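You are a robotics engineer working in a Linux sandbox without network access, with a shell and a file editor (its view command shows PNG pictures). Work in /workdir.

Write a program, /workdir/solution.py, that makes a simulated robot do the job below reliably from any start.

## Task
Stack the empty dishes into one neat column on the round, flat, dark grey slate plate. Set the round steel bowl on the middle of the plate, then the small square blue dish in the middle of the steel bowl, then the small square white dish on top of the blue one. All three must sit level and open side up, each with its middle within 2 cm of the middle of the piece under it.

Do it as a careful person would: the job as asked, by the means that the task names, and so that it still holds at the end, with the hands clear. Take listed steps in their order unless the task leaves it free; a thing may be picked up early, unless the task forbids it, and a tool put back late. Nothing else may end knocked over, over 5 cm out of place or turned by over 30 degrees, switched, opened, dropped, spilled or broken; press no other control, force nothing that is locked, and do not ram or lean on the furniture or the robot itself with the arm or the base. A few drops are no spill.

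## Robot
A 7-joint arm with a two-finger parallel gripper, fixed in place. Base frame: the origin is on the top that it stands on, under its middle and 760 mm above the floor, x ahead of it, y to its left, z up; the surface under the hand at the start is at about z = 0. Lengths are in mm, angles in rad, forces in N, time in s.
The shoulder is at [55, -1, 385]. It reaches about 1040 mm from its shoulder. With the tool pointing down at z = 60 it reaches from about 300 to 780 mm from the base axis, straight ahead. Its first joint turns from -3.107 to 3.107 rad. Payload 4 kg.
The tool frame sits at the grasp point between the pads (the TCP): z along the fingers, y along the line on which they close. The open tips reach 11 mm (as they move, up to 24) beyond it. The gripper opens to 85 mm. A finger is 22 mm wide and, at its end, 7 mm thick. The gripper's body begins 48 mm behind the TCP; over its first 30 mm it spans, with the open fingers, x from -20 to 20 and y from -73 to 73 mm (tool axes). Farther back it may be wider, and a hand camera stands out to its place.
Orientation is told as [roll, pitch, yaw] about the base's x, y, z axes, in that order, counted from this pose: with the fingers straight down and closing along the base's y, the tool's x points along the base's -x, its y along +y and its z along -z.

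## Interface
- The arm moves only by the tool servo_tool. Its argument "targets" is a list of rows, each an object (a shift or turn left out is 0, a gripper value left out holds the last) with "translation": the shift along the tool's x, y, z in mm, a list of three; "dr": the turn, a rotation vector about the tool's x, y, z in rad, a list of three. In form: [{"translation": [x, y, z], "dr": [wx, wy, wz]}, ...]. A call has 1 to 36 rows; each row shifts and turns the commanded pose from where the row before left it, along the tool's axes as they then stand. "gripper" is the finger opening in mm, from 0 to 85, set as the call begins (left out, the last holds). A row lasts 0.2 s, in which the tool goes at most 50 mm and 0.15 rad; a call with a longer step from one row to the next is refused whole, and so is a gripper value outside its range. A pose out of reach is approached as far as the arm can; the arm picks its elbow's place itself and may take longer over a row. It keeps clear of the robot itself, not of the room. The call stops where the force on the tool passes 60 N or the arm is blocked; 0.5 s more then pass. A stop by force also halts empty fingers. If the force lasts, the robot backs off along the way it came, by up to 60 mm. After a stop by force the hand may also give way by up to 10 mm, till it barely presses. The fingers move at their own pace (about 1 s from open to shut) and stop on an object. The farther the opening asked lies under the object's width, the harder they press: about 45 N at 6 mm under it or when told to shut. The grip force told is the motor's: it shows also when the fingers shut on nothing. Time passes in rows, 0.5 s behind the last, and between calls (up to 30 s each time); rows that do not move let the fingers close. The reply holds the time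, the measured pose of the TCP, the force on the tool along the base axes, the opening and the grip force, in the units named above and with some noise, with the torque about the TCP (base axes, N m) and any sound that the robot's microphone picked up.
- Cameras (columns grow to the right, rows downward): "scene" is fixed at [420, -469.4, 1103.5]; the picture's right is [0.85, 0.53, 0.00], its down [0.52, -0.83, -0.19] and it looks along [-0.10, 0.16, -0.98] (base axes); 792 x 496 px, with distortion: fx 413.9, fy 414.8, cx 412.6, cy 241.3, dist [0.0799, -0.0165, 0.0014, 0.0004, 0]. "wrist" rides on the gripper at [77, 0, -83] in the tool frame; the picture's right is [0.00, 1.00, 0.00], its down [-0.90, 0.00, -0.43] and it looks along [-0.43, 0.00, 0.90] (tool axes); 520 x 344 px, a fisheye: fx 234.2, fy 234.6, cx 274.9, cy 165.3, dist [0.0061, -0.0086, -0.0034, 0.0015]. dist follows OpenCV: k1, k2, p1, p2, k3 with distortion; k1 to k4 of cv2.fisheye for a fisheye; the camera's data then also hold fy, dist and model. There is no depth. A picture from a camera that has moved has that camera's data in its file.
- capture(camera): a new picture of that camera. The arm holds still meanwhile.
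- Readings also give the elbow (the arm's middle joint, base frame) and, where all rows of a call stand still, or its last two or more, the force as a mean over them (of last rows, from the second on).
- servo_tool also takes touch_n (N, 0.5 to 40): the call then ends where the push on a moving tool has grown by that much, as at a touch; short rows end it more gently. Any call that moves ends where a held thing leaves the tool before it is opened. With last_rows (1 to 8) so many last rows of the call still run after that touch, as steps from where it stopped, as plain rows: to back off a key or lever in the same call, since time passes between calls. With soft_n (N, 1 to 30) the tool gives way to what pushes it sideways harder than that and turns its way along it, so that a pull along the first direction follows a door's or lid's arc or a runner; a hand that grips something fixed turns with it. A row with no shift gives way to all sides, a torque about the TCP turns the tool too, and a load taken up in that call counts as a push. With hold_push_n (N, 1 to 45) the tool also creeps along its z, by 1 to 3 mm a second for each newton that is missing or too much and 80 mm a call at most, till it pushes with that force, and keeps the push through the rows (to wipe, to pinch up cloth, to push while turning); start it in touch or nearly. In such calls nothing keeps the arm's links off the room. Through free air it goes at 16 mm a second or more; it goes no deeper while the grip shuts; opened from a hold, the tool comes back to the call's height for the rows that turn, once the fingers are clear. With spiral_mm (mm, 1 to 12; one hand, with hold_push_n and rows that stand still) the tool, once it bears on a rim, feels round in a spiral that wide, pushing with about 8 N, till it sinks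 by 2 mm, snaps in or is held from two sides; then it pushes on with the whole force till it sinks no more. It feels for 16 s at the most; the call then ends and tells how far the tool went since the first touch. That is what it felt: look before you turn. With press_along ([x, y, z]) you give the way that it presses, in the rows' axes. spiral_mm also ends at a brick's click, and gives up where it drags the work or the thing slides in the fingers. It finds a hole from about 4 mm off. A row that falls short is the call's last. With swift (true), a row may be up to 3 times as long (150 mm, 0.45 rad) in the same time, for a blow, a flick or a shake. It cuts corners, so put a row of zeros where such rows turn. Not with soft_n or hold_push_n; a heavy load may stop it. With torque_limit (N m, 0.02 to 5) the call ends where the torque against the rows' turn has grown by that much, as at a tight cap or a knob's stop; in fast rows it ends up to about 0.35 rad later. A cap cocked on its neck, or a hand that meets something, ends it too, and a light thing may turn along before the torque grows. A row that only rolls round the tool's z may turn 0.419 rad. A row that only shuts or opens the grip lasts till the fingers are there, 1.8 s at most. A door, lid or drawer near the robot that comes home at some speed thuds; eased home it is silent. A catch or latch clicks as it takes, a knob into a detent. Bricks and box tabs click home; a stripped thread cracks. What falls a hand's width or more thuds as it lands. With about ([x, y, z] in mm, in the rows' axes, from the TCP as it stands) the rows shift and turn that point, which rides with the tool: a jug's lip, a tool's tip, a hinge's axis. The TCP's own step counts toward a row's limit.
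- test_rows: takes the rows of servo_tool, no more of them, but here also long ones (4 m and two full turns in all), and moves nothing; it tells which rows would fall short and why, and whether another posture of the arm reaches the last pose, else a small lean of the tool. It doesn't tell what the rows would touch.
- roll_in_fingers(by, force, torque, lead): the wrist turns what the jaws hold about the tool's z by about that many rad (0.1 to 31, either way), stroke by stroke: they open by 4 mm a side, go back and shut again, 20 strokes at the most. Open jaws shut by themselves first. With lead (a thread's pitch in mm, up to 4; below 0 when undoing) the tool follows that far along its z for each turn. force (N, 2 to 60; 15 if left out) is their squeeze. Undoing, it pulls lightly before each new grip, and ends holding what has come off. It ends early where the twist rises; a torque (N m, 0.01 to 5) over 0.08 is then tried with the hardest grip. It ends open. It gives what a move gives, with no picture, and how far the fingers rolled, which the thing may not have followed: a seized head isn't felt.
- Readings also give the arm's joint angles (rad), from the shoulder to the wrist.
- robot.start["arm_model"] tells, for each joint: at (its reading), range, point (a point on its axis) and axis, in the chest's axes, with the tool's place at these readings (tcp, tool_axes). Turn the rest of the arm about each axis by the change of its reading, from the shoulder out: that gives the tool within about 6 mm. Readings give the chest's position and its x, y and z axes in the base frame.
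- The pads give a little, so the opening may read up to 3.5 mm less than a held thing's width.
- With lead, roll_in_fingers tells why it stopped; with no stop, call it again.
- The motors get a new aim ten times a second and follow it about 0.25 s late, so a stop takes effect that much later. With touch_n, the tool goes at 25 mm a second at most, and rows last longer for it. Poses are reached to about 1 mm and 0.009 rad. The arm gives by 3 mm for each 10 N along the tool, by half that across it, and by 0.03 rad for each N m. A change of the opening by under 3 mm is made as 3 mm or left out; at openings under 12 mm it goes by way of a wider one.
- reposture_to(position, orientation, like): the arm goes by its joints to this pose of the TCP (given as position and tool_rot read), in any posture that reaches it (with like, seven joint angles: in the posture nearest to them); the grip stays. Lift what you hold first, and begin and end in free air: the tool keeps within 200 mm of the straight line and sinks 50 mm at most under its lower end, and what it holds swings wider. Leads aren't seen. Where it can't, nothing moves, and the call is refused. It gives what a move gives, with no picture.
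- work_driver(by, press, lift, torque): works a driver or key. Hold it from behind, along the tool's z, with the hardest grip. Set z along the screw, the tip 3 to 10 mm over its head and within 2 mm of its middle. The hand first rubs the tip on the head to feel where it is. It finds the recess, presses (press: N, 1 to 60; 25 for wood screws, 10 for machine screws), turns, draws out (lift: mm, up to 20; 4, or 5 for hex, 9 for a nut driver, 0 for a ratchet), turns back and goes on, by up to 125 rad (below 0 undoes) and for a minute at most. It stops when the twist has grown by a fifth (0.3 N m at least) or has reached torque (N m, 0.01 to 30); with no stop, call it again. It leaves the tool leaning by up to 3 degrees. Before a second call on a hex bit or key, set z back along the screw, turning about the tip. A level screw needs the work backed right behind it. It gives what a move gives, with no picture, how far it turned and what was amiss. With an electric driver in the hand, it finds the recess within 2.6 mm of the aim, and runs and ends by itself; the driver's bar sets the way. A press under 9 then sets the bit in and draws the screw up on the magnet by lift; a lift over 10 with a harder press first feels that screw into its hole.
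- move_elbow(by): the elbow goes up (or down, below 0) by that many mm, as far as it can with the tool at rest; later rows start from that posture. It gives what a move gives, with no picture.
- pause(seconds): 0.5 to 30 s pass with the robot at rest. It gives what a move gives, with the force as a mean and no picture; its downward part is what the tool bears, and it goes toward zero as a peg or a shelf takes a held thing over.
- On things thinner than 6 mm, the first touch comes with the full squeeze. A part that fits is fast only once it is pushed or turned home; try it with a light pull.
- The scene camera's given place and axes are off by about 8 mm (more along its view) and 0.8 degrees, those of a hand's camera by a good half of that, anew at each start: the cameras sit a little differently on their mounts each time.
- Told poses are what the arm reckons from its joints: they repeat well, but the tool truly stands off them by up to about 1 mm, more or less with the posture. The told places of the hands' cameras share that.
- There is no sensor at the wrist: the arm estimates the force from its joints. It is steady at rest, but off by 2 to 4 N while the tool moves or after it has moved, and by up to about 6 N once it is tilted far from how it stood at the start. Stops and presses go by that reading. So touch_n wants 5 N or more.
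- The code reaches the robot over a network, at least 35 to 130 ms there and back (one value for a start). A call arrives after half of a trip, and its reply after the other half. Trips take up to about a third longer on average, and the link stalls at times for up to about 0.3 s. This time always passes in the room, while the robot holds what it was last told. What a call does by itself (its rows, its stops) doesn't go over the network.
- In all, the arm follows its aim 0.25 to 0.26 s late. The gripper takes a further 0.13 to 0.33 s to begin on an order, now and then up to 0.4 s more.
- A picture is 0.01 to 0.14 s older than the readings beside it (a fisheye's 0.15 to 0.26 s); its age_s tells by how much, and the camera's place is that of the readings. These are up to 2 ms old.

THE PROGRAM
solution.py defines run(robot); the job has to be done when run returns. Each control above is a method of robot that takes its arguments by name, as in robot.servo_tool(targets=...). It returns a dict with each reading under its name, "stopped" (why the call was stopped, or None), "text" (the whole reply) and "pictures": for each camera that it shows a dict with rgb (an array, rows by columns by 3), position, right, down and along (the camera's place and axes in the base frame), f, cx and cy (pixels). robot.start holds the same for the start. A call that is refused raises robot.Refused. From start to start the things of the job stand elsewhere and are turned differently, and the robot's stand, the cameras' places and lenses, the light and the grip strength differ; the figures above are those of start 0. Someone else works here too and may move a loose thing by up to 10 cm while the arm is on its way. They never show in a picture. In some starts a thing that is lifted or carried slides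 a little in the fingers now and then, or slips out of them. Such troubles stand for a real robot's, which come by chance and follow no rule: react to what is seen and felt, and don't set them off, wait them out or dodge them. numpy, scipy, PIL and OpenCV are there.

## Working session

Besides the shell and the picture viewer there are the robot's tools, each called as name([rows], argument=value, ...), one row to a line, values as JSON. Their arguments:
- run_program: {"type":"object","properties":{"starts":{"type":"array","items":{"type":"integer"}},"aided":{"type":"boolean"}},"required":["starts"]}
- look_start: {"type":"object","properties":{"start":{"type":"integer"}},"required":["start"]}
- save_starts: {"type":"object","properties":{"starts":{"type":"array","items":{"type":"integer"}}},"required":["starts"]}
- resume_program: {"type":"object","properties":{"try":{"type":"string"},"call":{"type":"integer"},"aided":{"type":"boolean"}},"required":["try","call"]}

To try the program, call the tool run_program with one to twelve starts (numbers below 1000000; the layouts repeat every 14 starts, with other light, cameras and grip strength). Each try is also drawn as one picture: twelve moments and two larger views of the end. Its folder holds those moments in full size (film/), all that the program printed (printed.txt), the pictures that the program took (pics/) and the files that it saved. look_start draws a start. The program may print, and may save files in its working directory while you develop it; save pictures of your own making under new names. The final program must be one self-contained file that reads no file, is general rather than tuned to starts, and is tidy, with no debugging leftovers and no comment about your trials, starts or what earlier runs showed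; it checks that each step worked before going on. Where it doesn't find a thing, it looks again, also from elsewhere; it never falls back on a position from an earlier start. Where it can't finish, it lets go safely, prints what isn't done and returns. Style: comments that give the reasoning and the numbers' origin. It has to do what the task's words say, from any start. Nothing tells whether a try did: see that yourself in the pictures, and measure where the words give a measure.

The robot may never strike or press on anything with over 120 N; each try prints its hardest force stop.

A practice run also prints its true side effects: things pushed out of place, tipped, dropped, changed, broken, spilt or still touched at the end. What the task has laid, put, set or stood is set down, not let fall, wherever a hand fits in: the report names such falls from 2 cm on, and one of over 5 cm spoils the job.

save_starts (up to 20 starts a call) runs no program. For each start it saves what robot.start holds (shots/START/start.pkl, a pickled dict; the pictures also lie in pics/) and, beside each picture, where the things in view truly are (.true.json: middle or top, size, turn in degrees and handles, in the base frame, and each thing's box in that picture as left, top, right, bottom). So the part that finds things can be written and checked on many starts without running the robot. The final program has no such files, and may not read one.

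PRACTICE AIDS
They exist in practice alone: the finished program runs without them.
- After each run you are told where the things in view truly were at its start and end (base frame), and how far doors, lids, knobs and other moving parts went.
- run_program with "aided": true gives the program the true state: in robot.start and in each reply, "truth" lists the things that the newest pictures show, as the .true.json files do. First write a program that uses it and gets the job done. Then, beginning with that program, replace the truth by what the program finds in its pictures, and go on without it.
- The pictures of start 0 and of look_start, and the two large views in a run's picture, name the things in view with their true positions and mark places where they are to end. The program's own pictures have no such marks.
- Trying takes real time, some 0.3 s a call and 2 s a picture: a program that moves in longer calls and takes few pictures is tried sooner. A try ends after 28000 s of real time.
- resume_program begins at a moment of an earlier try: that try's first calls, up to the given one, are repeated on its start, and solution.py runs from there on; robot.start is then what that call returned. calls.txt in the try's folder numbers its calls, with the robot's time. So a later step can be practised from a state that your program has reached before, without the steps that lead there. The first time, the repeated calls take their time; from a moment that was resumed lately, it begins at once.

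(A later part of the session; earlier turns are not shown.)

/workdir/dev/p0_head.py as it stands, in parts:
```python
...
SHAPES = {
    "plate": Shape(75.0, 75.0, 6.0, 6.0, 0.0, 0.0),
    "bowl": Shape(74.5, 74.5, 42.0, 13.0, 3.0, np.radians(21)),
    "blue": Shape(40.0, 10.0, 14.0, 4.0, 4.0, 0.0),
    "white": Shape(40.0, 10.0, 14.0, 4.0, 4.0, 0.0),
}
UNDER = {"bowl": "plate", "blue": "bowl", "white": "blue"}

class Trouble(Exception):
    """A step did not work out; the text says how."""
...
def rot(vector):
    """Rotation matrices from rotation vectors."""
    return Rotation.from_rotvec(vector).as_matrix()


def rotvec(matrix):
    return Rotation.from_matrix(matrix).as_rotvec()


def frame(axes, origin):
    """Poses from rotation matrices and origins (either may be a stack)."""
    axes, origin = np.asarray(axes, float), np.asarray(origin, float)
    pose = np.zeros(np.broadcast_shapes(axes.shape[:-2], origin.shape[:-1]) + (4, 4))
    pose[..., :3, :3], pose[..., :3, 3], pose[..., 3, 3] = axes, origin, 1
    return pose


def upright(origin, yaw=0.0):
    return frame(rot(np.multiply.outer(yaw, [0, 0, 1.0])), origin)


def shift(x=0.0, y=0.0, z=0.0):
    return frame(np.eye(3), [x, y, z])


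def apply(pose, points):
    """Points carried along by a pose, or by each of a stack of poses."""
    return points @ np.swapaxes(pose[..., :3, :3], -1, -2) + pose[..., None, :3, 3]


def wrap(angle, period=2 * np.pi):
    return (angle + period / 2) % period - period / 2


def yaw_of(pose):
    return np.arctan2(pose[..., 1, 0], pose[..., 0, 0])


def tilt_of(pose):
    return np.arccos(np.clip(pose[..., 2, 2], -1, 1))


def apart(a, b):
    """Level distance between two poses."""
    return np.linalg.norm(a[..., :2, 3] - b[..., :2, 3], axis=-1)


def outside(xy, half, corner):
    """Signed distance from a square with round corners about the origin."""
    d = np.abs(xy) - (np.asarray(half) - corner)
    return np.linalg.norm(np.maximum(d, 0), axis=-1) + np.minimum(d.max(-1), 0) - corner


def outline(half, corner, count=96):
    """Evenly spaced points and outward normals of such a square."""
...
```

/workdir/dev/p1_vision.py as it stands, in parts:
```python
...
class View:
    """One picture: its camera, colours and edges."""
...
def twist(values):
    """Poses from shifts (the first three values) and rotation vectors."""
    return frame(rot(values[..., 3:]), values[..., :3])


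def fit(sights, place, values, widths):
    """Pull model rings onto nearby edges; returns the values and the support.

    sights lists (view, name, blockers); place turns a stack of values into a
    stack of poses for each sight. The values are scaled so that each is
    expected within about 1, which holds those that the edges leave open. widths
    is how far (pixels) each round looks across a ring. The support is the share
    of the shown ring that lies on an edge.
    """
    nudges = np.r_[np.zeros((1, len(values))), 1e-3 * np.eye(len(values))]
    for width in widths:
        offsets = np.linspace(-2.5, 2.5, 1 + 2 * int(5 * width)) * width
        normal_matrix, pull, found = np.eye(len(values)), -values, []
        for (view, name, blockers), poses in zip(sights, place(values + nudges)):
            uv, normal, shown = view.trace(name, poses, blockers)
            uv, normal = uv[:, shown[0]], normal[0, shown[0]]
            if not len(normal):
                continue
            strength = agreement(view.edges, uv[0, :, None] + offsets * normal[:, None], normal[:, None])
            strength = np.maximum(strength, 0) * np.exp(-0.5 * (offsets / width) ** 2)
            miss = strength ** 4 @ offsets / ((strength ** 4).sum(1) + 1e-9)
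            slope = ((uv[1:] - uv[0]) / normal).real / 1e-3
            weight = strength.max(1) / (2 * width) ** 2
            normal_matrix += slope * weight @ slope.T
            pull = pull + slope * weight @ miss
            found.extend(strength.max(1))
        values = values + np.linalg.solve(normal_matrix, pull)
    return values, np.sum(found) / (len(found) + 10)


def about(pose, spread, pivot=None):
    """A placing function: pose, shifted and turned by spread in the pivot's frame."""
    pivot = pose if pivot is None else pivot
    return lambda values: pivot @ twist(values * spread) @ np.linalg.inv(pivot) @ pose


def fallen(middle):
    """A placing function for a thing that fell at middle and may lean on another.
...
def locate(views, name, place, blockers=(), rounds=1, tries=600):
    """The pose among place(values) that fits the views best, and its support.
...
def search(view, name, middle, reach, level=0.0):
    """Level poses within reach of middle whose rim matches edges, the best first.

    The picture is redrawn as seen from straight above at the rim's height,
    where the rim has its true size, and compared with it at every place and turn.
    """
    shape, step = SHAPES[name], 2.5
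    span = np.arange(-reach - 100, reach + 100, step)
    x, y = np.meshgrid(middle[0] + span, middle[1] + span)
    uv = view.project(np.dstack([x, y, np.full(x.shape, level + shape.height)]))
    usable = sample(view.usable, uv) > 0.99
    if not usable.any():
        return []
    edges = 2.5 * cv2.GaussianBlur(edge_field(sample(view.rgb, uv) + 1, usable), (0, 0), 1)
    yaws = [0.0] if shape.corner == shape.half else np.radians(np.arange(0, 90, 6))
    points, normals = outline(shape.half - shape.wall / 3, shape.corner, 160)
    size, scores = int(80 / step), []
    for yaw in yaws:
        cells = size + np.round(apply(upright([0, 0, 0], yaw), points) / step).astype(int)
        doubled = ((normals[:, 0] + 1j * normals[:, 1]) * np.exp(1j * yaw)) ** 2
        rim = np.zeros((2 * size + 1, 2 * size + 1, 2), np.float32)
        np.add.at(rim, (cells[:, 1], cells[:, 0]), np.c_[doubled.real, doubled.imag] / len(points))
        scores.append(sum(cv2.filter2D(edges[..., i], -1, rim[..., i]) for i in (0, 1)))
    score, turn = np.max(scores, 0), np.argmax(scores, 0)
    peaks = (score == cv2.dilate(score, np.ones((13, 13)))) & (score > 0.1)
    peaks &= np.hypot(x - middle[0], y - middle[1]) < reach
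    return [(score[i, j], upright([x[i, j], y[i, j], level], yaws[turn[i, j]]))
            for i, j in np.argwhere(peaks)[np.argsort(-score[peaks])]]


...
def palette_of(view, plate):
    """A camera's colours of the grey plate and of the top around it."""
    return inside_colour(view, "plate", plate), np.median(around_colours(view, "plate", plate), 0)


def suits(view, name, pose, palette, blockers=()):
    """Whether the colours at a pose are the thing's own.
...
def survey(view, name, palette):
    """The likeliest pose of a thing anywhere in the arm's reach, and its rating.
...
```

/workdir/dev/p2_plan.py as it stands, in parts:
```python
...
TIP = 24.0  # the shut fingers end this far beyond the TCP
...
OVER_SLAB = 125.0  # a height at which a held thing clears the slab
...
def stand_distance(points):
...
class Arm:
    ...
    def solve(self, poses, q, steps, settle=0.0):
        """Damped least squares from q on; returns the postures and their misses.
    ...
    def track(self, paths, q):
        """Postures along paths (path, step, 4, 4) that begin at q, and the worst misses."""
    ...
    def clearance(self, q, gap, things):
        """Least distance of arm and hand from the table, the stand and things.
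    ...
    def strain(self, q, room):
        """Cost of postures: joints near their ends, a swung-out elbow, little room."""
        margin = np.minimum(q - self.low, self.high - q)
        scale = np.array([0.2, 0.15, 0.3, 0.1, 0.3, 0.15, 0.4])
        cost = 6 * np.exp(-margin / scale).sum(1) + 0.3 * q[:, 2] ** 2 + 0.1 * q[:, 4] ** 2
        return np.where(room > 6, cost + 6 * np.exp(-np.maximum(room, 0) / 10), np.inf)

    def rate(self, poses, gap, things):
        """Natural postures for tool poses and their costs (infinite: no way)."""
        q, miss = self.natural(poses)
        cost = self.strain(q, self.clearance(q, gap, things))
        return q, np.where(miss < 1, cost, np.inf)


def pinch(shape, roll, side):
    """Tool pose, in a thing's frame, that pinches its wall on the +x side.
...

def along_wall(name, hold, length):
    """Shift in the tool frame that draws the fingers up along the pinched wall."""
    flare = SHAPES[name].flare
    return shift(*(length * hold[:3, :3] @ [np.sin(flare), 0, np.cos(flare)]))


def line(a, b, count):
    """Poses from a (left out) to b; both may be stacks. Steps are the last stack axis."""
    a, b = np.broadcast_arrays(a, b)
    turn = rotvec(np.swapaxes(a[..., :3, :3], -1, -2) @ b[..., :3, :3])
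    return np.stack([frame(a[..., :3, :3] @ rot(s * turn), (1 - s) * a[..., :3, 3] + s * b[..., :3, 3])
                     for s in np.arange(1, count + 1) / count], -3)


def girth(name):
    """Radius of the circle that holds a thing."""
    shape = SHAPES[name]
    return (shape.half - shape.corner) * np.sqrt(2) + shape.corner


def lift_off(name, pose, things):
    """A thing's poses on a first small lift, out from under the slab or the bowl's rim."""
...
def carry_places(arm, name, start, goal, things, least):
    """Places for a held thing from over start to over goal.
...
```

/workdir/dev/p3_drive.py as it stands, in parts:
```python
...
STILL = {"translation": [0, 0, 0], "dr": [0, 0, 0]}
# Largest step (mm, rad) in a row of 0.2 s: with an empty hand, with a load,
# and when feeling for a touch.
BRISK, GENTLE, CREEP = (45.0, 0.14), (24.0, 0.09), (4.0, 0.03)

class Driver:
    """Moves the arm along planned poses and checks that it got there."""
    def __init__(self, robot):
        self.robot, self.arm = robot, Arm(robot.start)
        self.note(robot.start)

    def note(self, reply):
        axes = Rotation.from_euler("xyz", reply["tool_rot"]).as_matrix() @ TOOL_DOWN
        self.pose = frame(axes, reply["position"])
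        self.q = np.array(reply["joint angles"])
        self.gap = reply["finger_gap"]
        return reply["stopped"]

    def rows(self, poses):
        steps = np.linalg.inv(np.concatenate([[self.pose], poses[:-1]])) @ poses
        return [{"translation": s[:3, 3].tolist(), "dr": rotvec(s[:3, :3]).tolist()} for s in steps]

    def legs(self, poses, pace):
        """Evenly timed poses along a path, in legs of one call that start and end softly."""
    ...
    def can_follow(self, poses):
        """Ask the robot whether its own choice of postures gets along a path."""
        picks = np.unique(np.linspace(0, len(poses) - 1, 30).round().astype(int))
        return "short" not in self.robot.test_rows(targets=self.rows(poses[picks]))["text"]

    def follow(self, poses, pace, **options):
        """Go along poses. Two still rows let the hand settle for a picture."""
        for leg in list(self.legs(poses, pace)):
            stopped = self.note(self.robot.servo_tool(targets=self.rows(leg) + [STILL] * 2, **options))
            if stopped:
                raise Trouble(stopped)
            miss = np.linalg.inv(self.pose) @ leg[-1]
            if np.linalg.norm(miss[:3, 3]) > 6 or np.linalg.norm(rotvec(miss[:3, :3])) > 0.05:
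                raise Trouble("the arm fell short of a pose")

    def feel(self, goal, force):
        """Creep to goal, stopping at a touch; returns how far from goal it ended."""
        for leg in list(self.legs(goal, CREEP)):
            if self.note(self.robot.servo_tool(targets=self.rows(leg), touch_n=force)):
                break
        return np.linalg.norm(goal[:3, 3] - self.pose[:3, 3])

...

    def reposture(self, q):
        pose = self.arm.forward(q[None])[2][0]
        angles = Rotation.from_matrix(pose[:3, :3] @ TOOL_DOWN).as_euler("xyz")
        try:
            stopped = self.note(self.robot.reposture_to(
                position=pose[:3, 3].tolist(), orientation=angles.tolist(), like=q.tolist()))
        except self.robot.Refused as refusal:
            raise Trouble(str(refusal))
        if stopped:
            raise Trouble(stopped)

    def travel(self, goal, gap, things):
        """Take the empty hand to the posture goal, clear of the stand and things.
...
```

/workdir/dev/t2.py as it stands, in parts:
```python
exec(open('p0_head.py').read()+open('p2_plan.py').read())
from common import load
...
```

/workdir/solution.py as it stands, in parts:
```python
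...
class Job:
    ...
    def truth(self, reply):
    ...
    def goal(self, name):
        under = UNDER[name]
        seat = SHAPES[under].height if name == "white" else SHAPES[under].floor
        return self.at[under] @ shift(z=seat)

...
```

```bash
cd /workdir/dev; cat > p4_task.py <<'E'
# ------------------------------------------------------------------- the job

LOOK_BACK = 110.0  # from this far behind a grasp the hand camera sees the whole thing
HOVER = 45.0  # this far over a grasp the fingertips clear even the bowl's rim
# Openings that leave 12 mm or more on both sides of a wall, and those that let
# go without touching the bowl's wall.
OPENING = {"bowl": 38.0, "blue": 28.0, "white": 28.0}
RELEASE = {"bowl": 30.0, "blue": 18.0, "white": 18.0}
# How far off the middle a thing may stand. The task allows 20 mm, but the blue
# dish's corners reach to within 8 mm of the bowl's wall.
OFF_MIDDLE = {"bowl": 10.0, "blue": 7.0, "white": 8.0}
TIPPED = np.radians(4)
SEEN = 0.28  # the support of true fits is 0.35 to 0.65; on the bare top it is 0.1
SURE = 0.92  # survey() rates things in plain view near 1.1, clutter under 0.9
STEPS = 24  # five do the job; the rest are for troubles


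class Job:
    """Keeps track of the things, and moves one at a time until all are stacked."""

    def __init__(self, robot):
        self.robot, self.hand = robot, Driver(robot)
        self.arm = self.hand.arm
        self.at = {}  # the best known pose of each thing
        self.home = {}  # where each last stood on the table: a free place for it
        self.doubted = set()  # things that may have fallen, tipped or gone
        self.held, self.hold = None, None  # the thing in hand and its pose in the tool frame
        self.correction = np.eye(4)  # the hand camera's true pose in its told frame
        self.palettes = {}
        self.random, self.troubles = np.random.default_rng(0), 0

    def others(self, *names):
        return [(name, pose) for name, pose in self.at.items() if name not in names]

    def seat(self, name):
        """Where a thing belongs: on the bowl's floor, or on top of the thing under it."""
        under = SHAPES[UNDER[name]]
        return self.at[UNDER[name]] @ shift(z=under.floor if UNDER[name] == "bowl" else under.height)

    def seated(self, name):
        if name in self.doubted or not {name, UNDER[name]} <= self.at.keys():
            return False
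        pose, seat = self.at[name], self.seat(name)
        return (apart(pose, seat) < OFF_MIDDLE[name] and abs(pose[2, 3] - seat[2, 3]) < 4
                and tilt_of(pose) < TIPPED)

    def load_of(self, name):
        """The things that lie in or on a thing, from the bottom up."""
        return [other for other in UNDER if other != name and {name, other} <= self.at.keys()
                and apart(self.at[other], self.at[name]) < girth(name)
                and self.at[other][2, 3] > self.at[name][2, 3] + 3]

    # Looking

    def picture(self, camera="wrist"):
        lens = self.robot.capture(camera=camera)["pictures"][camera]
        if camera == "scene":
            return View(lens)
        return View(lens, self.correction, self.hand.pose, self.hand.gap)

    def look_down_on(self, name, height, heading):
        """Take a hand picture from over a thing; where reach is short, the hand leans out."""
        point = self.at[name][:3, 3] * [1, 1, 0]
        options = [(lean, turn) for lean in np.radians([0, 15, -15, 30, -30, 45]) for turn in (0, 0.4, -0.4)]
        poses = np.array([upright(point, self.arm.bearing(point[:2])) @ frame(rot([0, -lean, 0]), [0, 0, 0])
                          @ upright([0, 0, height], heading + turn) @ frame(rot([np.pi, 0, 0]), [0, 0, 0])
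                          for lean, turn in options])
        q, cost = self.arm.rate(poses, 85, self.others())
        cost += [(lean / 0.3) ** 2 + (turn / 0.5) ** 2 for lean, turn in options]
        if not np.isfinite(cost.min()):
            raise Trouble(f"no posture to look at the {name} from")
        self.hand.travel(q[np.argmin(cost)], 85, self.others())
        return self.picture()

    def scan(self, camera, view):
        """Note the things without a known place that a wide picture shows for sure.

        Returns the doubtful sightings. The plate comes first: it gives the
        colours by which the others are told.
        """
        doubtful = []
        for name in SHAPES:
            if name not in self.at and (name == "plate" or camera in self.palettes):
                pose, rating = survey(view, name, self.palettes.get(camera))
                if rating < SURE:
                    doubtful.append((rating, name, pose))
                    continue
                self.at[name] = pose
                if name == "plate" and camera == "scene":
                    self.palettes[camera] = palette_of(view, pose)
        return doubtful

    def search_room(self, name):
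        """Look for a thing with both cameras while the arm turns from end to end.

        Each step uncovers what the arm hid before. The hand stays near 480 mm,
        over the tallest things on the desk, and turns back short of the mast.
        """
        doubtful = self.scan("scene", self.picture("scene"))
        here = self.hand.q[0]
        for bearing in np.r_[np.arange(here, -2.9, -0.8), np.arange(-2.8, 1.3, 0.8)]:
            if name in self.at:
                return
            self.hand.travel(np.array([bearing, 0.15, 0, 1.45, 0, 1.3, 0]), 85, self.others())
            for camera in ("scene", "wrist"):
                doubtful += self.scan(camera, self.picture(camera))
        rating, _, pose = max([(0, name, None), *(d for d in doubtful if d[1] == name)], key=lambda d: d[0])
        if name not in self.at and rating < 0.6:
            raise Trouble(f"the {name} is nowhere to be seen")
        self.at.setdefault(name, pose)

    def levelled(self, name, pose):
        """A pose set level on what is under it: the table, or the thing's seat."""
        on_seat = UNDER.get(name) in self.at and apart(pose, self.seat(name)) < 0.7 * SHAPES[name].half
        return upright([*pose[:2, 3], self.seat(name)[2, 3] * on_seat if on_seat else 0], yaw_of(pose))

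    def spot(self, name, views, least=SEEN):
        """Set a thing's pose from close pictures; tells whether they show it.

        It is sought within 170 mm of its last place, since it may have been moved
        by 100 mm and the scene camera may be off by 40. It counts as level
        unless a tilted pose fits clearly better.
        """
        last, blockers = self.at[name], self.others(name)
        levels = {0.0, self.seat(name)[2, 3]} if UNDER.get(name) in self.at else {0.0}
        starts = [last] + [pose for level in levels for _, pose in search(views[0], name, last[:2, 3], 170, level)[:3]]
        # Until it is calibrated, the camera may be off by 10 mm along its view.
        spread = [4, 4, 0 if "wrist" in self.palettes else 6, 0, 0, 0.06]
        fits = [locate(views, name, about(self.levelled(name, pose), spread), blockers) for pose in starts]
        fits = [(self.levelled(name, pose), support) for pose, support in fits]
        if name != "plate":
            tilted = [locate(views, name, about(last, [3, 3, 3, 0.08, 0.08, 0.05]), blockers, 3)]
            if name in self.doubted:
                tilted.append(locate(views, name, fallen(last[:2, 3]), blockers, 12, 4000))
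            fits += [(pose, support - 0.04) for pose, support in tilted
                     if tilt_of(pose) > TIPPED or abs(pose[2, 3] - self.levelled(name, pose)[2, 3]) > 5]
        fits = [(pose, support) for pose, support in fits if support > least
                and any(suits(view, name, pose, self.palettes.get("wrist"), blockers) for view in views)]
        if not fits:
            return False
        pose = max(fits, key=lambda f: f[1])[0]
        # Of the turns that look alike, keep that nearest to the last.
        turn = yaw_of(pose) - yaw_of(last)
        pose = pose @ upright([0, 0, 0], wrap(turn, np.pi / 2) * (name in SQUARE) - turn)
        if name == "bowl" and apart(pose, last) > 15:
            for other in self.load_of(name):
                self.at[other] = shift(*(pose - last)[:3, 3]) @ self.at[other]
        self.at[name] = pose
        self.doubted.discard(name)
        return True

    def must_spot(self, name, views):
        if not self.spot(name, views):
            self.doubted.add(name)
            raise Trouble(f"the {name} is not where it was")

    def spot_neighbours(self, name, views):
        """Bring up to date the things that the hand has to keep clear of."""
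        for other, pose in self.others(name):
            covered = other != "bowl" and self.load_of(other)
            if apart(pose, self.at[name]) < 200 and not covered and other not in self.doubted:
                self.spot(other, views, least=0.4)

    def find(self, name):
        """Look at a thing's last place from two sides, and then all over the room."""
        if name in self.at:
            side = np.copysign(0.7, self.hand.q[6])
            views = [self.look_down_on(name, 150, side), self.look_down_on(name, 170, -side)]
            self.spot_neighbours(name, views)
            if self.spot(name, views):
                return
            del self.at[name]
        self.doubted.discard(name)
        self.search_room(name)

    def calibrate(self):
        """Find how the hand camera truly sits, from three views of the plate.

        Turning the hand shows the camera's error across its view and changing the
        height that along it. The spreads are the errors told for this camera.
        """
        views, side = [], np.copysign(1.2, self.hand.q[6])
        for height, heading in ((240, side), (130, 0.0), (170, -side)):
            views.append(self.look_down_on("plate", height, heading))
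            self.must_spot("plate", views[-1:])
        spread, plate = np.array([3, 3, 6, 0.005, 0.005, 0.005, 10, 10]), self.at["plate"]

        def place(values):
            values = values * spread
            true = plate @ upright(np.c_[values[:, 6:], np.zeros(len(values))])
            return [view.told @ np.linalg.inv(view.told @ twist(values[:, :6])) @ true for view in views]

        sights = [(view, "plate", ()) for view in views]
        values = fit(sights, place, np.zeros(8), [8, 8, 6, 4, 3, 2, 1.5, 1.5, 1, 1, 1])[0]
        for view, pose in zip(views, place(values[None])):
            if locate([view], "plate", about(pose[0], 0))[1] < 0.4:
                raise Trouble("the views of the plate disagree")
        self.correction = twist((values * spread)[:6])
        self.at["plate"] = plate @ shift(*(values * spread)[6:])
        views[-1].pose = views[-1].told @ self.correction
        self.palettes["wrist"] = palette_of(views[-1], self.at["plate"])
        self.scan("scene", self.picture("scene"))

    def check_hold(self):
        """Measure how the held thing sits: it may have slid or swung between the pads."""
        hand, name = self.hand, self.held
        if not hand.holding():
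            raise Trouble(f"the {name} slipped out")
        view, pads = self.picture(), hand.pose @ shift(z=TIP - 4)
        place = about(hand.pose @ self.hold, [3, 0.7, 3, 0.05, 0.08, 0.02], pads)
        pose, support = locate([view], name, place, (), 3, 1500)
        if support < SEEN:
            raise Trouble(f"the {name} does not sit in the fingers as planned")
        self.at[name], self.hold = pose, np.linalg.inv(hand.pose) @ pose
        return view

    # Planning

    def plan_carry(self, name, start, hold, q, goal):
        """Ways from start to goal as (cost, the thing's poses, its end pose), the best first.

        The thing may turn freely on the way, so that the arm stays at ease; but
        the white dish ends square on the blue one.
        """
        arm, shape, rest = self.arm, SHAPES[name], self.others(name)
        if name == "white":
            turns = wrap(yaw_of(goal) - yaw_of(start), np.pi / 2) + np.arange(-4, 5) * np.pi / 2
        else:
            turns = np.radians(np.arange(-360, 361, 15))
        swing = arm.bearing(goal[:2, 3]) - arm.bearing(start[:2, 3])
        turns = turns[np.abs(turns - swing) < 4]
        ends = upright(goal[:3, 3], yaw_of(start) + turns)
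        rim = outline(shape.half, shape.corner, 16)[0]
        for least in (30, OVER_SLAB):
            places = carry_places(arm, name, start, goal, rest, least)
            level = np.stack([upright(places, yaw_of(start) + np.linspace(0, turn, len(places))) for turn in turns])
            paths = np.concatenate([line(start, level[:, 0], 4), level[:, 1:]], 1)
            qs, miss = arm.track(np.concatenate([paths, line(paths[:, -1], ends, 3)], 1) @ np.linalg.inv(hold), q)
            on_way, body = qs[:, :-3].reshape(-1, 7), apply(paths, np.r_[rim, rim + [0, 0, shape.height]])
            room = np.minimum(arm.clearance(on_way, 5, rest), stand_distance(body).min(-1).ravel() + 5)
            cost = arm.strain(on_way, room).reshape(len(turns), -1).max(1)
            beside = [(other, pose) for other, pose in rest if other == "bowl" or other != UNDER[name]]
            cost += arm.strain(qs[:, -1], arm.clearance(qs[:, -1], RELEASE[name], beside))
            cost += 0.1 * (turns - swing) ** 2 + np.where(miss > 1.5, np.inf, 0)
            for i in np.argsort(cost)[:4]:
                if np.isfinite(cost[i]):
                    yield cost[i], paths[i], ends[i]

    def plan_pick(self, name, goal):
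        """The pinch that suits both ends of the move best.

        Returns the posture to look from, and the tool's pose in the thing's
        frame over the wall and on it. After troubles, chance is mixed in so that
        a failing choice is not made for ever.
        """
        arm, shape, pose, rest = self.arm, SHAPES[name], self.at[name], self.others(name)
        options = [(yaw, roll, side) for yaw in np.radians(np.arange(0, 360, 90 if name in SQUARE else 15))
                   for roll in np.radians(np.arange(-50, 51, 10)) for side in (1, -1)]
        grips = np.array([upright([0, 0, 0], yaw) @ pinch(shape, roll, side) for yaw, roll, side in options])
        q, cost = arm.rate(pose @ grips, OPENING[name], rest)
        looks, miss = arm.solve(pose @ grips @ shift(z=-LOOK_BACK), q, 10)
        cost += 0.5 * arm.strain(looks, arm.clearance(looks, OPENING[name], rest)) + np.where(miss > 1, np.inf, 0)
        cost += [(roll / (0.35 if name in SQUARE else 0.5)) ** 2 for _, roll, _ in options]
        cost += self.random.uniform(0, 0.3 * self.troubles, len(cost))
        lifted, best = lift_off(name, pose, rest)[-1], (np.inf, None)
        for i in np.argsort(cost)[:12]:
            if cost[i] + 0.8 < best[0]:
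                start = arm.solve(lifted @ grips[i:i + 1], q[i:i + 1], 10)[0][0]
                carry = next(self.plan_carry(name, lifted, np.linalg.inv(grips[i]), start, goal), [np.inf])
                best = min(best, (cost[i] + carry[0], i), key=lambda b: b[0])
        if best[1] is None:
            self.doubted.add(name)
            raise Trouble(f"no grip on the {name} is in reach")
        return looks[best[1]], grips[best[1]]

    # Handling

    def pick(self, name, goal):
        """Pinch a thing's wall, looking again up to the last 45 mm, and lift it a little."""
        hand = self.hand
        for _ in range(4):
            planned = self.at[name]
            look, grip = self.plan_pick(name, goal)
            hand.travel(look, OPENING[name], self.others())
            views, rest = [self.picture()], self.others(name)
            self.must_spot(name, views)
            self.spot_neighbours(name, views)
            if not all(close(pose, self.at[other]) for other, pose in [(name, planned), *rest]):
                continue
            hand.follow(self.at[name] @ up_wall(name, grip, HOVER), GENTLE)
            self.must_spot(name, [self.picture()])
            if close(planned, self.at[name]):
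                break
        else:
            raise Trouble(f"the {name} does not stay in one place")
        pose = self.at[name]
        self.doubted.add(name)
        hand.follow(pose @ up_wall(name, grip, HOVER), CREEP)
        if hand.feel(pose @ grip, 8) > 4:
            raise Trouble(f"the fingers met something on their way to the {name}")
        hand.grip(0)
        if not hand.holding():
            raise Trouble(f"the fingers shut without the {name}'s wall between them")
        self.held, self.hold = name, np.linalg.inv(hand.pose) @ pose
        lifts = lift_off(name, pose, self.others(name))
        if pose[2, 3] < 1 or name not in self.home:
            self.home[name] = upright(lifts[-1, :3, 3] * [1, 1, 0], yaw_of(pose))
        hand.follow(lifts @ np.linalg.inv(self.hold), SLOW)
        self.check_hold()

    def carry(self, goal):
        """Bring the held thing over goal; returns the pose in which it is to end there."""
        hand, to_tool = self.hand, np.linalg.inv(self.hold)
        for _, path, end in self.plan_carry(self.held, hand.pose @ self.hold, self.hold, hand.q, goal):
            if hand.can_follow(np.concatenate([path, [end]]) @ to_tool):
                hand.follow(path @ to_tool, GENTLE)
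                return end
        raise Trouble(f"no way to carry the {self.held}")

    def carry_to_seat(self):
        """Carry the held thing over its seat, and see from there that the seat is as it was."""
        name = self.held
        for _ in range(3):
            planned = self.seat(name)
            end = self.carry(planned)
            views = [self.check_hold()]
            for under in ("bowl", "blue") if name == "white" else (UNDER[name],):
                self.must_spot(under, views)
                if under != "plate" and not self.seated(under):
                    raise Trouble(f"the {under} is out of place")
            seat = self.seat(name)
            if close(planned, seat):
                return upright(seat[:3, 3], yaw_of(end) + wrap(yaw_of(seat) - yaw_of(planned)))
        raise Trouble(f"the {UNDER[name]} does not stay in one place")

    def set_down(self, end):
        """Lower the held thing to the pose end until it is felt to stand, and let go."""
        hand, name = self.hand, self.held
        height = (hand.pose @ self.hold)[2, 3] - end[2, 3]
        hand.follow(np.array([shift(z=height), shift(z=16)]) @ end @ np.linalg.inv(self.hold), SLOW)
        self.check_hold()
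        tool = end @ np.linalg.inv(self.hold)
        hand.follow(shift(z=16) @ tool, CREEP)
        early = hand.feel(shift(z=-12) @ tool, 6, 16) - 12
        if not hand.holding():
            raise Trouble(f"the {name} slipped out")
        if abs(early) > 10:
            raise Trouble(f"the {name} did not touch down where it should")
        self.let_go(end)
        self.must_spot(name, [self.picture()])
        if tilt_of(self.at[name]) > TIPPED:
            self.doubted.add(name)

    def let_go(self, pose):
        hand, name = self.hand, self.held
        hand.grip(RELEASE[name])
        self.held, self.at[name] = None, pose
        rise = pose @ up_wall(name, np.linalg.inv(pose) @ hand.pose, 30)
        hand.follow(np.array([rise, hand.pose @ shift(z=-LOOK_BACK)]), GENTLE)

    def put_back(self):
        """Free the hand: set the held thing where it came from, or else straight down."""
        hand = self.hand
        try:
            self.set_down(self.carry(self.home[self.held]))
        except Trouble:
            if not (self.held and hand.holding()):
                raise
            if hand.feel(shift(z=-12 - (hand.pose @ self.hold)[2, 3]) @ hand.pose, 6) < 2:
                raise Trouble(f"there is nothing under the {self.held} to set it on")
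            self.let_go(hand.pose @ self.hold)

    def recover(self):
        """After a trouble, note what fell, and back an empty hand out of the things."""
        hand = self.hand
        if self.held and hand.holding():
            return
        if self.held:
            # The arm stops some 25 mm past the place where it lost the thing.
            lost = hand.pose @ self.hold
            self.at[self.held] = upright((lost[:3, 3] - 25 * hand.heading) * [1, 1, 0], yaw_of(lost))
            self.held = None
        elif hand.pose[2, 3] < 100:
            hand.grip(min(hand.gap + 20, 85))
            hand.follow(hand.pose @ shift(z=-80), GENTLE)

    def step(self):
        """Do the next thing that the state of things calls for; tells whether the job is done."""
        if self.held:
            self.put_back()
            return False
        todo = [name for name in UNDER if not self.seated(name)]
        needed = list(SHAPES)[:list(SHAPES).index(todo[0]) + 1] if todo else SHAPES
        if "wrist" not in self.palettes:
            needed = ["plate"]
        for name in needed:
            if name in self.doubted or name not in self.at:
                self.find(name)
                return False
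        if "wrist" not in self.palettes:
            self.calibrate()
        elif not todo:
            views = [self.look_down_on("bowl", 150, 0.7), self.look_down_on("bowl", 190, -0.7)]
            self.must_spot("bowl", views)
            self.must_spot("white", views)
            return all(map(self.seated, UNDER))
        elif self.load_of(todo[0]):
            name = self.load_of(todo[0])[-1]
            self.pick(name, self.home[name])
            self.put_back()
        else:
            self.pick(todo[0], self.seat(todo[0]))
            self.set_down(self.carry_to_seat())
        return False

    def run(self):
        self.scan("scene", View(self.robot.start["pictures"]["scene"]))
        troubled = False
        for _ in range(STEPS):
            try:
                if troubled:
                    troubled = False
                    self.recover()
                if self.step():
                    print("Done: bowl, blue dish and white dish are stacked on the plate.")
                    return
            except (Trouble, self.robot.Refused) as trouble:
                print("Trouble:", trouble)
                troubled, self.troubles = True, self.troubles + 1
        try:
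            self.recover()
            if self.held:
                self.put_back()
        except (Trouble, self.robot.Refused) as trouble:
            print("Trouble:", trouble)
        missing = [f"the {name} on the {UNDER[name]}" for name in UNDER if not self.seated(name)]
        print("Not done:", ", ".join(missing) or "the last look at the stack")


def run(robot):
    Job(robot).run()
E
python - <<'E'
s=open('p0_head.py').read()
s=s.replace('''UNDER = {''','''SQUARE = ("blue", "white")
UNDER = {''')
s=s.replace('''def outside(xy''','''def close(a, b):
    """Whether a plan made for one pose still serves for the other."""
    return apart(a, b) < 12 and np.linalg.norm(rotvec(a[:3, :3].T @ b[:3, :3])) < 0.15


def outside(xy''')
open('p0_head.py','w').write(s)
s=open('p1_vision.py').read()
s=s.replace("np.sum(found) / (len(found) + 10)","np.sum(found) / (len(found) + 15 * len(sights))").replace("yaws = [0.0] if shape.corner == shape.half else np.radians(np.arange(0, 90, 6))","yaws = np.radians(np.arange(0, 90, 6)) if name in SQUARE else [0.0]")
open('p1_vision.py','w').write(s)
s=open('p2_plan.py').read()
a=s.index('def along_wall');b=s.index('def line(')
s=s[:a]+'''def up_wall(name, grip, length):
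    """A grip (the tool's pose in a thing's frame) drawn up along the pinched wall."""
    flare, pads = SHAPES[name].flare, (grip @ shift(z=TIP - 4))[:2, 3]
    return shift(*(length * np.sin(flare) * pads / np.linalg.norm(pads)), length * np.cos(flare)) @ grip


'''+s[b:]
open('p2_plan.py','w').write(s)
s=open('p3_drive.py').read()
s=s.replace('''# Largest step (mm, rad) in a row of 0.2 s: with an empty hand, with a load,
# and when feeling for a touch.
BRISK, GENTLE, CREEP = (45.0, 0.14), (24.0, 0.09), (4.0, 0.03)''','''# Largest step (mm, rad) in a row of 0.2 s: with an empty hand, with a load,
# close to other things, and when feeling for a touch.
BRISK, GENTLE, SLOW, CREEP = (45.0, 0.14), (24.0, 0.09), (12.0, 0.05), (4.0, 0.03)''')
s=s.replace('''        self.note(robot.start)
''','''        self.heading = np.zeros(3)  # the way the hand went when it was last stopped
        self.note(robot.start)
''')
s=s.replace('''            if stopped:
                raise Trouble(stopped)
            miss =''','''            if stopped:
                way = np.gradient(np.concatenate([leg[:1], leg])[:, :3, 3], axis=0)[1:]
                way = way[np.argmin(np.linalg.norm(leg[:, :3, 3] - self.pose[:3, 3], axis=1))]
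                self.heading = way / GENTLE[0]
                raise Trouble(stopped)
            miss =''')
a=s.index('    def feel(');b=s.index('    def reposture')
s=s[:a]+'''    def feel(self, goal, force, slack=2.0):
        """Creep to goal, stopping at a touch; returns how far from goal it ended.

        The force reading drifts in motion, so a touch more than slack short of
        the goal is tried once more: only a real one comes again.
        """
        self.heading = np.zeros(3)
        for _ in range(2):
            for leg in list(self.legs(goal, CREEP)):
                stopped = self.note(self.robot.servo_tool(targets=self.rows(leg), touch_n=force))
                if stopped:
                    break
            short = np.linalg.norm(goal[:3, 3] - self.pose[:3, 3])
            if short < slack or "left the tool" in str(stopped):
                break
        return short

    def grip(self, gap):
        self.note(self.robot.servo_tool(targets=[STILL], gripper=gap))

    def holding(self):
        """Whether a wall is between the shut fingers: 3 to 5 mm, against 0 on nothing."""
        return 1.2 < self.gap < 10

'''+s[b:]
open('p3_drive.py','w').write(s)
E
cat > p5_debug.py <<'E'


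# ======================= development wrapper (not part of the final program)
import pickle, time as _time
_N = {'steel parts dish': 'bowl', 'slate candle plate': 'plate', 'nozzle dish': 'blue', 'pin dish': 'white'}
FAKE_SLIPS = 0
QUIET = True


class Spy:
    def __init__(s, robot):
        s.r, s.start, s.Refused, s.truth, s.n, s.job = robot, robot.start, robot.Refused, {}, 0, None
        s.rng = np.random.default_rng(int(abs(robot.start['position'][0] * 1000 + robot.start['pictures']['scene']['position'][0] * 77)))
        s.slips = {'blue': FAKE_SLIPS, 'white': FAKE_SLIPS, 'bowl': FAKE_SLIPS // 3}
        s.see(robot.start)

    def see(s, r):
        s.truth.update({_N[x['name']]: x for x in r.get('truth', []) if x['name'] in _N})

    def __getattr__(s, k):
        return getattr(s.r, k)

    def capture(s, camera):
        r = s.r.capture(camera=camera); s.see(r); s.n += 1; j = s.job
        import sys
        f = sys._getframe(2); tag = f.f_code.co_name + '-' + f.f_back.f_code.co_name
        pickle.dump(dict(pic=r['pictures'][camera], truth=r.get('truth', []), pose=j.hand.pose, gap=j.hand.gap, tag=tag, held=j.held, hold=j.hold,
                         at=dict(j.at), doubted=set(j.doubted), corr=j.correction, pal=dict(j.palettes)), open(f'snap_{s.n:03d}_{tag}.pkl', 'wb'))
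        return r

    def servo_tool(s, targets, **kw):
        import sys
        j = s.job
        if j.held and s.slips[j.held] > 0 and sys._getframe(2).f_code.co_name == 'carry' and UNDER[j.held] in j.at:
            P = j.hand.pose; want = s.rng.uniform(15, 130); goal = j.seat(j.held)
            for k, row in enumerate(targets):
                P = P @ frame(rot(row['dr']), row['translation'])
                if apart(P @ j.hold, goal) < want:
                    s.slips[j.held] -= 1
                    if k: s.r.servo_tool(targets=targets[:k])
                    part = s.rng.uniform(0, 1)
                    s.r.servo_tool(targets=[{a: [part * x for x in b] for a, b in row.items()}])
                    r = s.r.servo_tool(targets=[STILL] * 3, gripper=14)
                    print(f'  FAKE SLIP {j.held} at {want:.0f}')
                    r = dict(s.r.servo_tool(targets=[{'translation': (j.hand.pose[2, :3] * 25).tolist()}, STILL]))
                    r['stopped'] = 'fake: the held thing left the tool'; r['finger_gap'] = 0.0
                    return r
        return s.r.servo_tool(targets=targets, **kw)


def _err(job, name):
    x, P = job.robot.truth.get(name), job.at.get(name)
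    if x is None or P is None:
        return 9 if P is None else 0, f'est {None if P is None else P[:3, 3]}'
    e = (P @ shift(z=SHAPES[name].height / 2))[:3, 3] - x['centre']
    dy = np.degrees(wrap(yaw_of(P) - np.radians(x['yaw']), np.pi / 2)) * (name in SQUARE)
    dt = np.degrees(tilt_of(P)) - x['tilt']
    return max(np.linalg.norm(e) / 4, abs(dy) / 4, abs(dt) / 5), f"true {x['centre']} tilt {x['tilt']} err {e} yaw {dy:.0f} tilt {dt:.0f}"


def _wrap(method, after):
    old = getattr(Job, method)

    def new(self, *a, **k):
        out = old(self, *a, **k); after(self, out, *a); return out
    setattr(Job, method, new)


def _spot(job, ok, name, views):
    bad, text = _err(job, name)
    if bad > 1 or not ok or not QUIET or len(views) > 1:
        print(f'  #{job.robot.n} spot', name, ok, len(views), text)


def _hold(job, view):
    bad, text = _err(job, job.held)
    if bad > 1 or not QUIET:
        print(f'  #{job.robot.n} hold', job.held, text)


_wrap('spot', _spot); _wrap('check_hold', _hold)
_wrap('search_room', lambda job, out, name: print('  searched room', name, _err(job, name)[1]))
_oldre = Driver.reposture
Driver.reposture = lambda s, q: (print('  reposture', s.q, q), _oldre(s, q))[1]


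def run(robot):
    np.set_printoptions(precision=1, suppress=True, linewidth=160)
    spy = Spy(robot); spy.job = Job(spy); t = _time.process_time()
    spy.job.run()
    print('END', [(k, v['centre'], v['tilt']) for k, v in spy.truth.items()], 'cpu %.0f' % (_time.process_time() - t))
E
cat > mk.sh <<'E'
#!/bin/bash
# mk.sh [final | debug [fake slips]]
cd /workdir/dev
cat p0_head.py p1_vision.py p2_plan.py p3_drive.py p4_task.py > /workdir/solution.py
if [ "$1" = debug ]; then sed "s/^FAKE_SLIPS = 0/FAKE_SLIPS = ${2:-0}/" p5_debug.py >> /workdir/solution.py; fi
python -m pyflakes /workdir/solution.py 2>/dev/null; python -c "exec(open('/workdir/solution.py').read())"; wc -l /workdir/solution.py
E
chmod +x mk.sh; tail -c 300 p3_drive.py; printf '\n\n' >> p3_drive.py; ./mk.sh debug
```

```text
, gripper=gap)
        else:
            self.grip(gap)
            for q in path[::-8][::-1]:
                self.reposture(q)
        # The robot picks its elbow itself; set it right where it has strayed.
        if np.abs(self.q - goal)[[0, 2, 6]].max() > 0.7:
            self.reposture(goal)


1326 /workdir/solution.py
```

```bash
cd /workdir/dev; ls -la; cat mk.sh; wc -l p*.py; cat p0_head.py
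```

```text
total 184
drwxr-xr-x 2 agent agent  4096 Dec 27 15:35 .
drwxr-xr-x 7 agent agent  4096 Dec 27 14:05 ..
-rw-r--r-- 1 agent agent  1117 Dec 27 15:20 cal.py
-rw-r--r-- 1 agent agent  1582 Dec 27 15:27 col.py
-rw-r--r-- 1 agent agent  1226 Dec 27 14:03 common.py
-rw-r--r-- 1 agent agent  1853 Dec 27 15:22 corr.pkl
-rw-r--r-- 1 agent agent   876 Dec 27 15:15 data.py
-rw-r--r-- 1 agent agent  1787 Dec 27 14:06 e1.py
-rw-r--r-- 1 agent agent  1103 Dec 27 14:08 e2.py
-rw-r--r-- 1 agent agent  1769 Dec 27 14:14 e3.py
-rw-r--r-- 1 agent agent  1798 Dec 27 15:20 ev1.py
-rw-r--r-- 1 agent agent  1373 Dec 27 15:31 ev2.py
-rw-r--r-- 1 agent agent  1720 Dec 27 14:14 kin0.py
-rw-r--r-- 1 agent agent   926 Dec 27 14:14 kin1.py
-rwxr-xr-x 1 agent agent   397 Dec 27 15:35 mk.sh
-rw-r--r-- 1 agent agent  3464 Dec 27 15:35 p0_head.py
-rw-r--r-- 1 agent agent 15481 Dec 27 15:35 p1_vision.py
-rw-r--r-- 1 agent agent 12027 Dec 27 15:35 p2_plan.py
-rw-r--r-- 1 agent agent  6546 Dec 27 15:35 p3_drive.py
-rw-r--r-- 1 agent agent 22259 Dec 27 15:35 p4_task.py
-rw-r--r-- 1 agent agent 10012 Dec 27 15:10 p4_task_aided.py
-rw-r--r-- 1 agent agent  4028 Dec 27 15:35 p5_debug.py
-rw-r--r-- 1 agent agent  1757 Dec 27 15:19 prof.py
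-rw-r--r-- 1 agent agent  1307 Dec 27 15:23 sc1.py
-rw-r--r-- 1 agent agent  1380 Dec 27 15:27 sc2.py
-rw-r--r-- 1 agent agent  2505 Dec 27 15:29 sc3.py
-rw-r--r-- 1 agent agent  2390 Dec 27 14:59 sim.py
-rw-r--r-- 1 agent agent   301 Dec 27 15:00 t2.py
-rw-r--r-- 1 agent agent  1065 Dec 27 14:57 t_plan.py
-rw-r--r-- 1 agent agent  2353 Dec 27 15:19 tomo.py
-rw-r--r-- 1 agent agent   972 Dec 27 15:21 tomo2.py
-rw-r--r-- 1 agent agent   128 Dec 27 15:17 vis.py
-rw-r--r-- 1 agent agent  2491 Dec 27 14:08 xlib.py
#!/bin/bash
# mk.sh [final | debug [fake slips]]
cd /workdir/dev
cat p0_head.py p1_vision.py p2_plan.py p3_drive.py p4_task.py > /workdir/solution.py
if [ "$1" = debug ]; then sed "s/^FAKE_SLIPS = 0/FAKE_SLIPS = ${2:-0}/" p5_debug.py >> /workdir/solution.py; fi
python -m pyflakes /workdir/solution.py 2>/dev/null; python -c "exec(open('/workdir/solution.py').read())"; wc -l /workdir/solution.py
  104 p0_head.py
  313 p1_vision.py
  234 p2_plan.py
  143 p3_drive.py
  441 p4_task.py
  204 p4_task_aided.py
   91 p5_debug.py
   34 prof.py
 1564 total
"""Stack the steel bowl, the blue dish and the white dish on the slate plate.

Lengths are in mm and angles in rad. A pose is a 4x4 matrix in the base frame;
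a thing's own frame has its origin under its middle, with z up.
"""
from collections import namedtuple
from functools import lru_cache

import cv2
import numpy as np
from scipy.spatial.transform import Rotation

# The things, as measured: half the width over the rim, the radius of its
# corners (the same for a round thing), the rim's height, the height of the
# floor inside, and the wall's thickness and outward lean.
Shape = namedtuple("Shape", "half corner height floor wall flare")
SHAPES = {
    "plate": Shape(75.0, 75.0, 6.0, 6.0, 0.0, 0.0),
    "bowl": Shape(74.5, 74.5, 42.0, 13.0, 3.0, np.radians(21)),
    "blue": Shape(40.0, 10.0, 14.0, 4.0, 4.0, 0.0),
    "white": Shape(40.0, 10.0, 14.0, 4.0, 4.0, 0.0),
}
SQUARE = ("blue", "white")
UNDER = {"bowl": "plate", "blue": "bowl", "white": "blue"}


class Trouble(Exception):
    """A step did not work out; the text says how."""


# ------------------------------------------------------------------ geometry

def rot(vector):
    """Rotation matrices from rotation vectors."""
    return Rotation.from_rotvec(vector).as_matrix()


def rotvec(matrix):
    return Rotation.from_matrix(matrix).as_rotvec()


def frame(axes, origin):
    """Poses from rotation matrices and origins (either may be a stack)."""
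    axes, origin = np.asarray(axes, float), np.asarray(origin, float)
    pose = np.zeros(np.broadcast_shapes(axes.shape[:-2], origin.shape[:-1]) + (4, 4))
    pose[..., :3, :3], pose[..., :3, 3], pose[..., 3, 3] = axes, origin, 1
    return pose


def upright(origin, yaw=0.0):
    return frame(rot(np.multiply.outer(yaw, [0, 0, 1.0])), origin)


def shift(x=0.0, y=0.0, z=0.0):
    return frame(np.eye(3), [x, y, z])


def apply(pose, points):
    """Points carried along by a pose, or by each of a stack of poses."""
    return points @ np.swapaxes(pose[..., :3, :3], -1, -2) + pose[..., None, :3, 3]


def wrap(angle, period=2 * np.pi):
    return (angle + period / 2) % period - period / 2


def yaw_of(pose):
    return np.arctan2(pose[..., 1, 0], pose[..., 0, 0])


def tilt_of(pose):
    return np.arccos(np.clip(pose[..., 2, 2], -1, 1))


def apart(a, b):
    """Level distance between two poses."""
    return np.linalg.norm(a[..., :2, 3] - b[..., :2, 3], axis=-1)


def close(a, b):
    """Whether a plan made for one pose still serves for the other."""
    return apart(a, b) < 12 and np.linalg.norm(rotvec(a[:3, :3].T @ b[:3, :3])) < 0.15


def outside(xy, half, corner):
    """Signed distance from a square with round corners about the origin."""
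    d = np.abs(xy) - (np.asarray(half) - corner)
    return np.linalg.norm(np.maximum(d, 0), axis=-1) + np.minimum(d.max(-1), 0) - corner


def outline(half, corner, count=96):
    """Evenly spaced points and outward normals of such a square."""
    flat = half - corner
    quarter = 2 * flat + corner * np.pi / 2
    side, s = np.divmod((np.arange(count) + 0.5) * 4 * quarter / count, quarter)
    angle = np.clip((s - flat) / corner, 0, np.pi / 2)
    normal = np.c_[np.cos(angle), np.sin(angle), np.zeros(count)]
    point = corner * normal
    point[:, 0] += np.minimum(flat, quarter - s)
    point[:, 1] += np.minimum(flat, s)
    turn = rot(np.outer(side * np.pi / 2, [0, 0, 1]))
    return np.einsum("nij,nj->ni", turn, point), np.einsum("nij,nj->ni", turn, normal)
```

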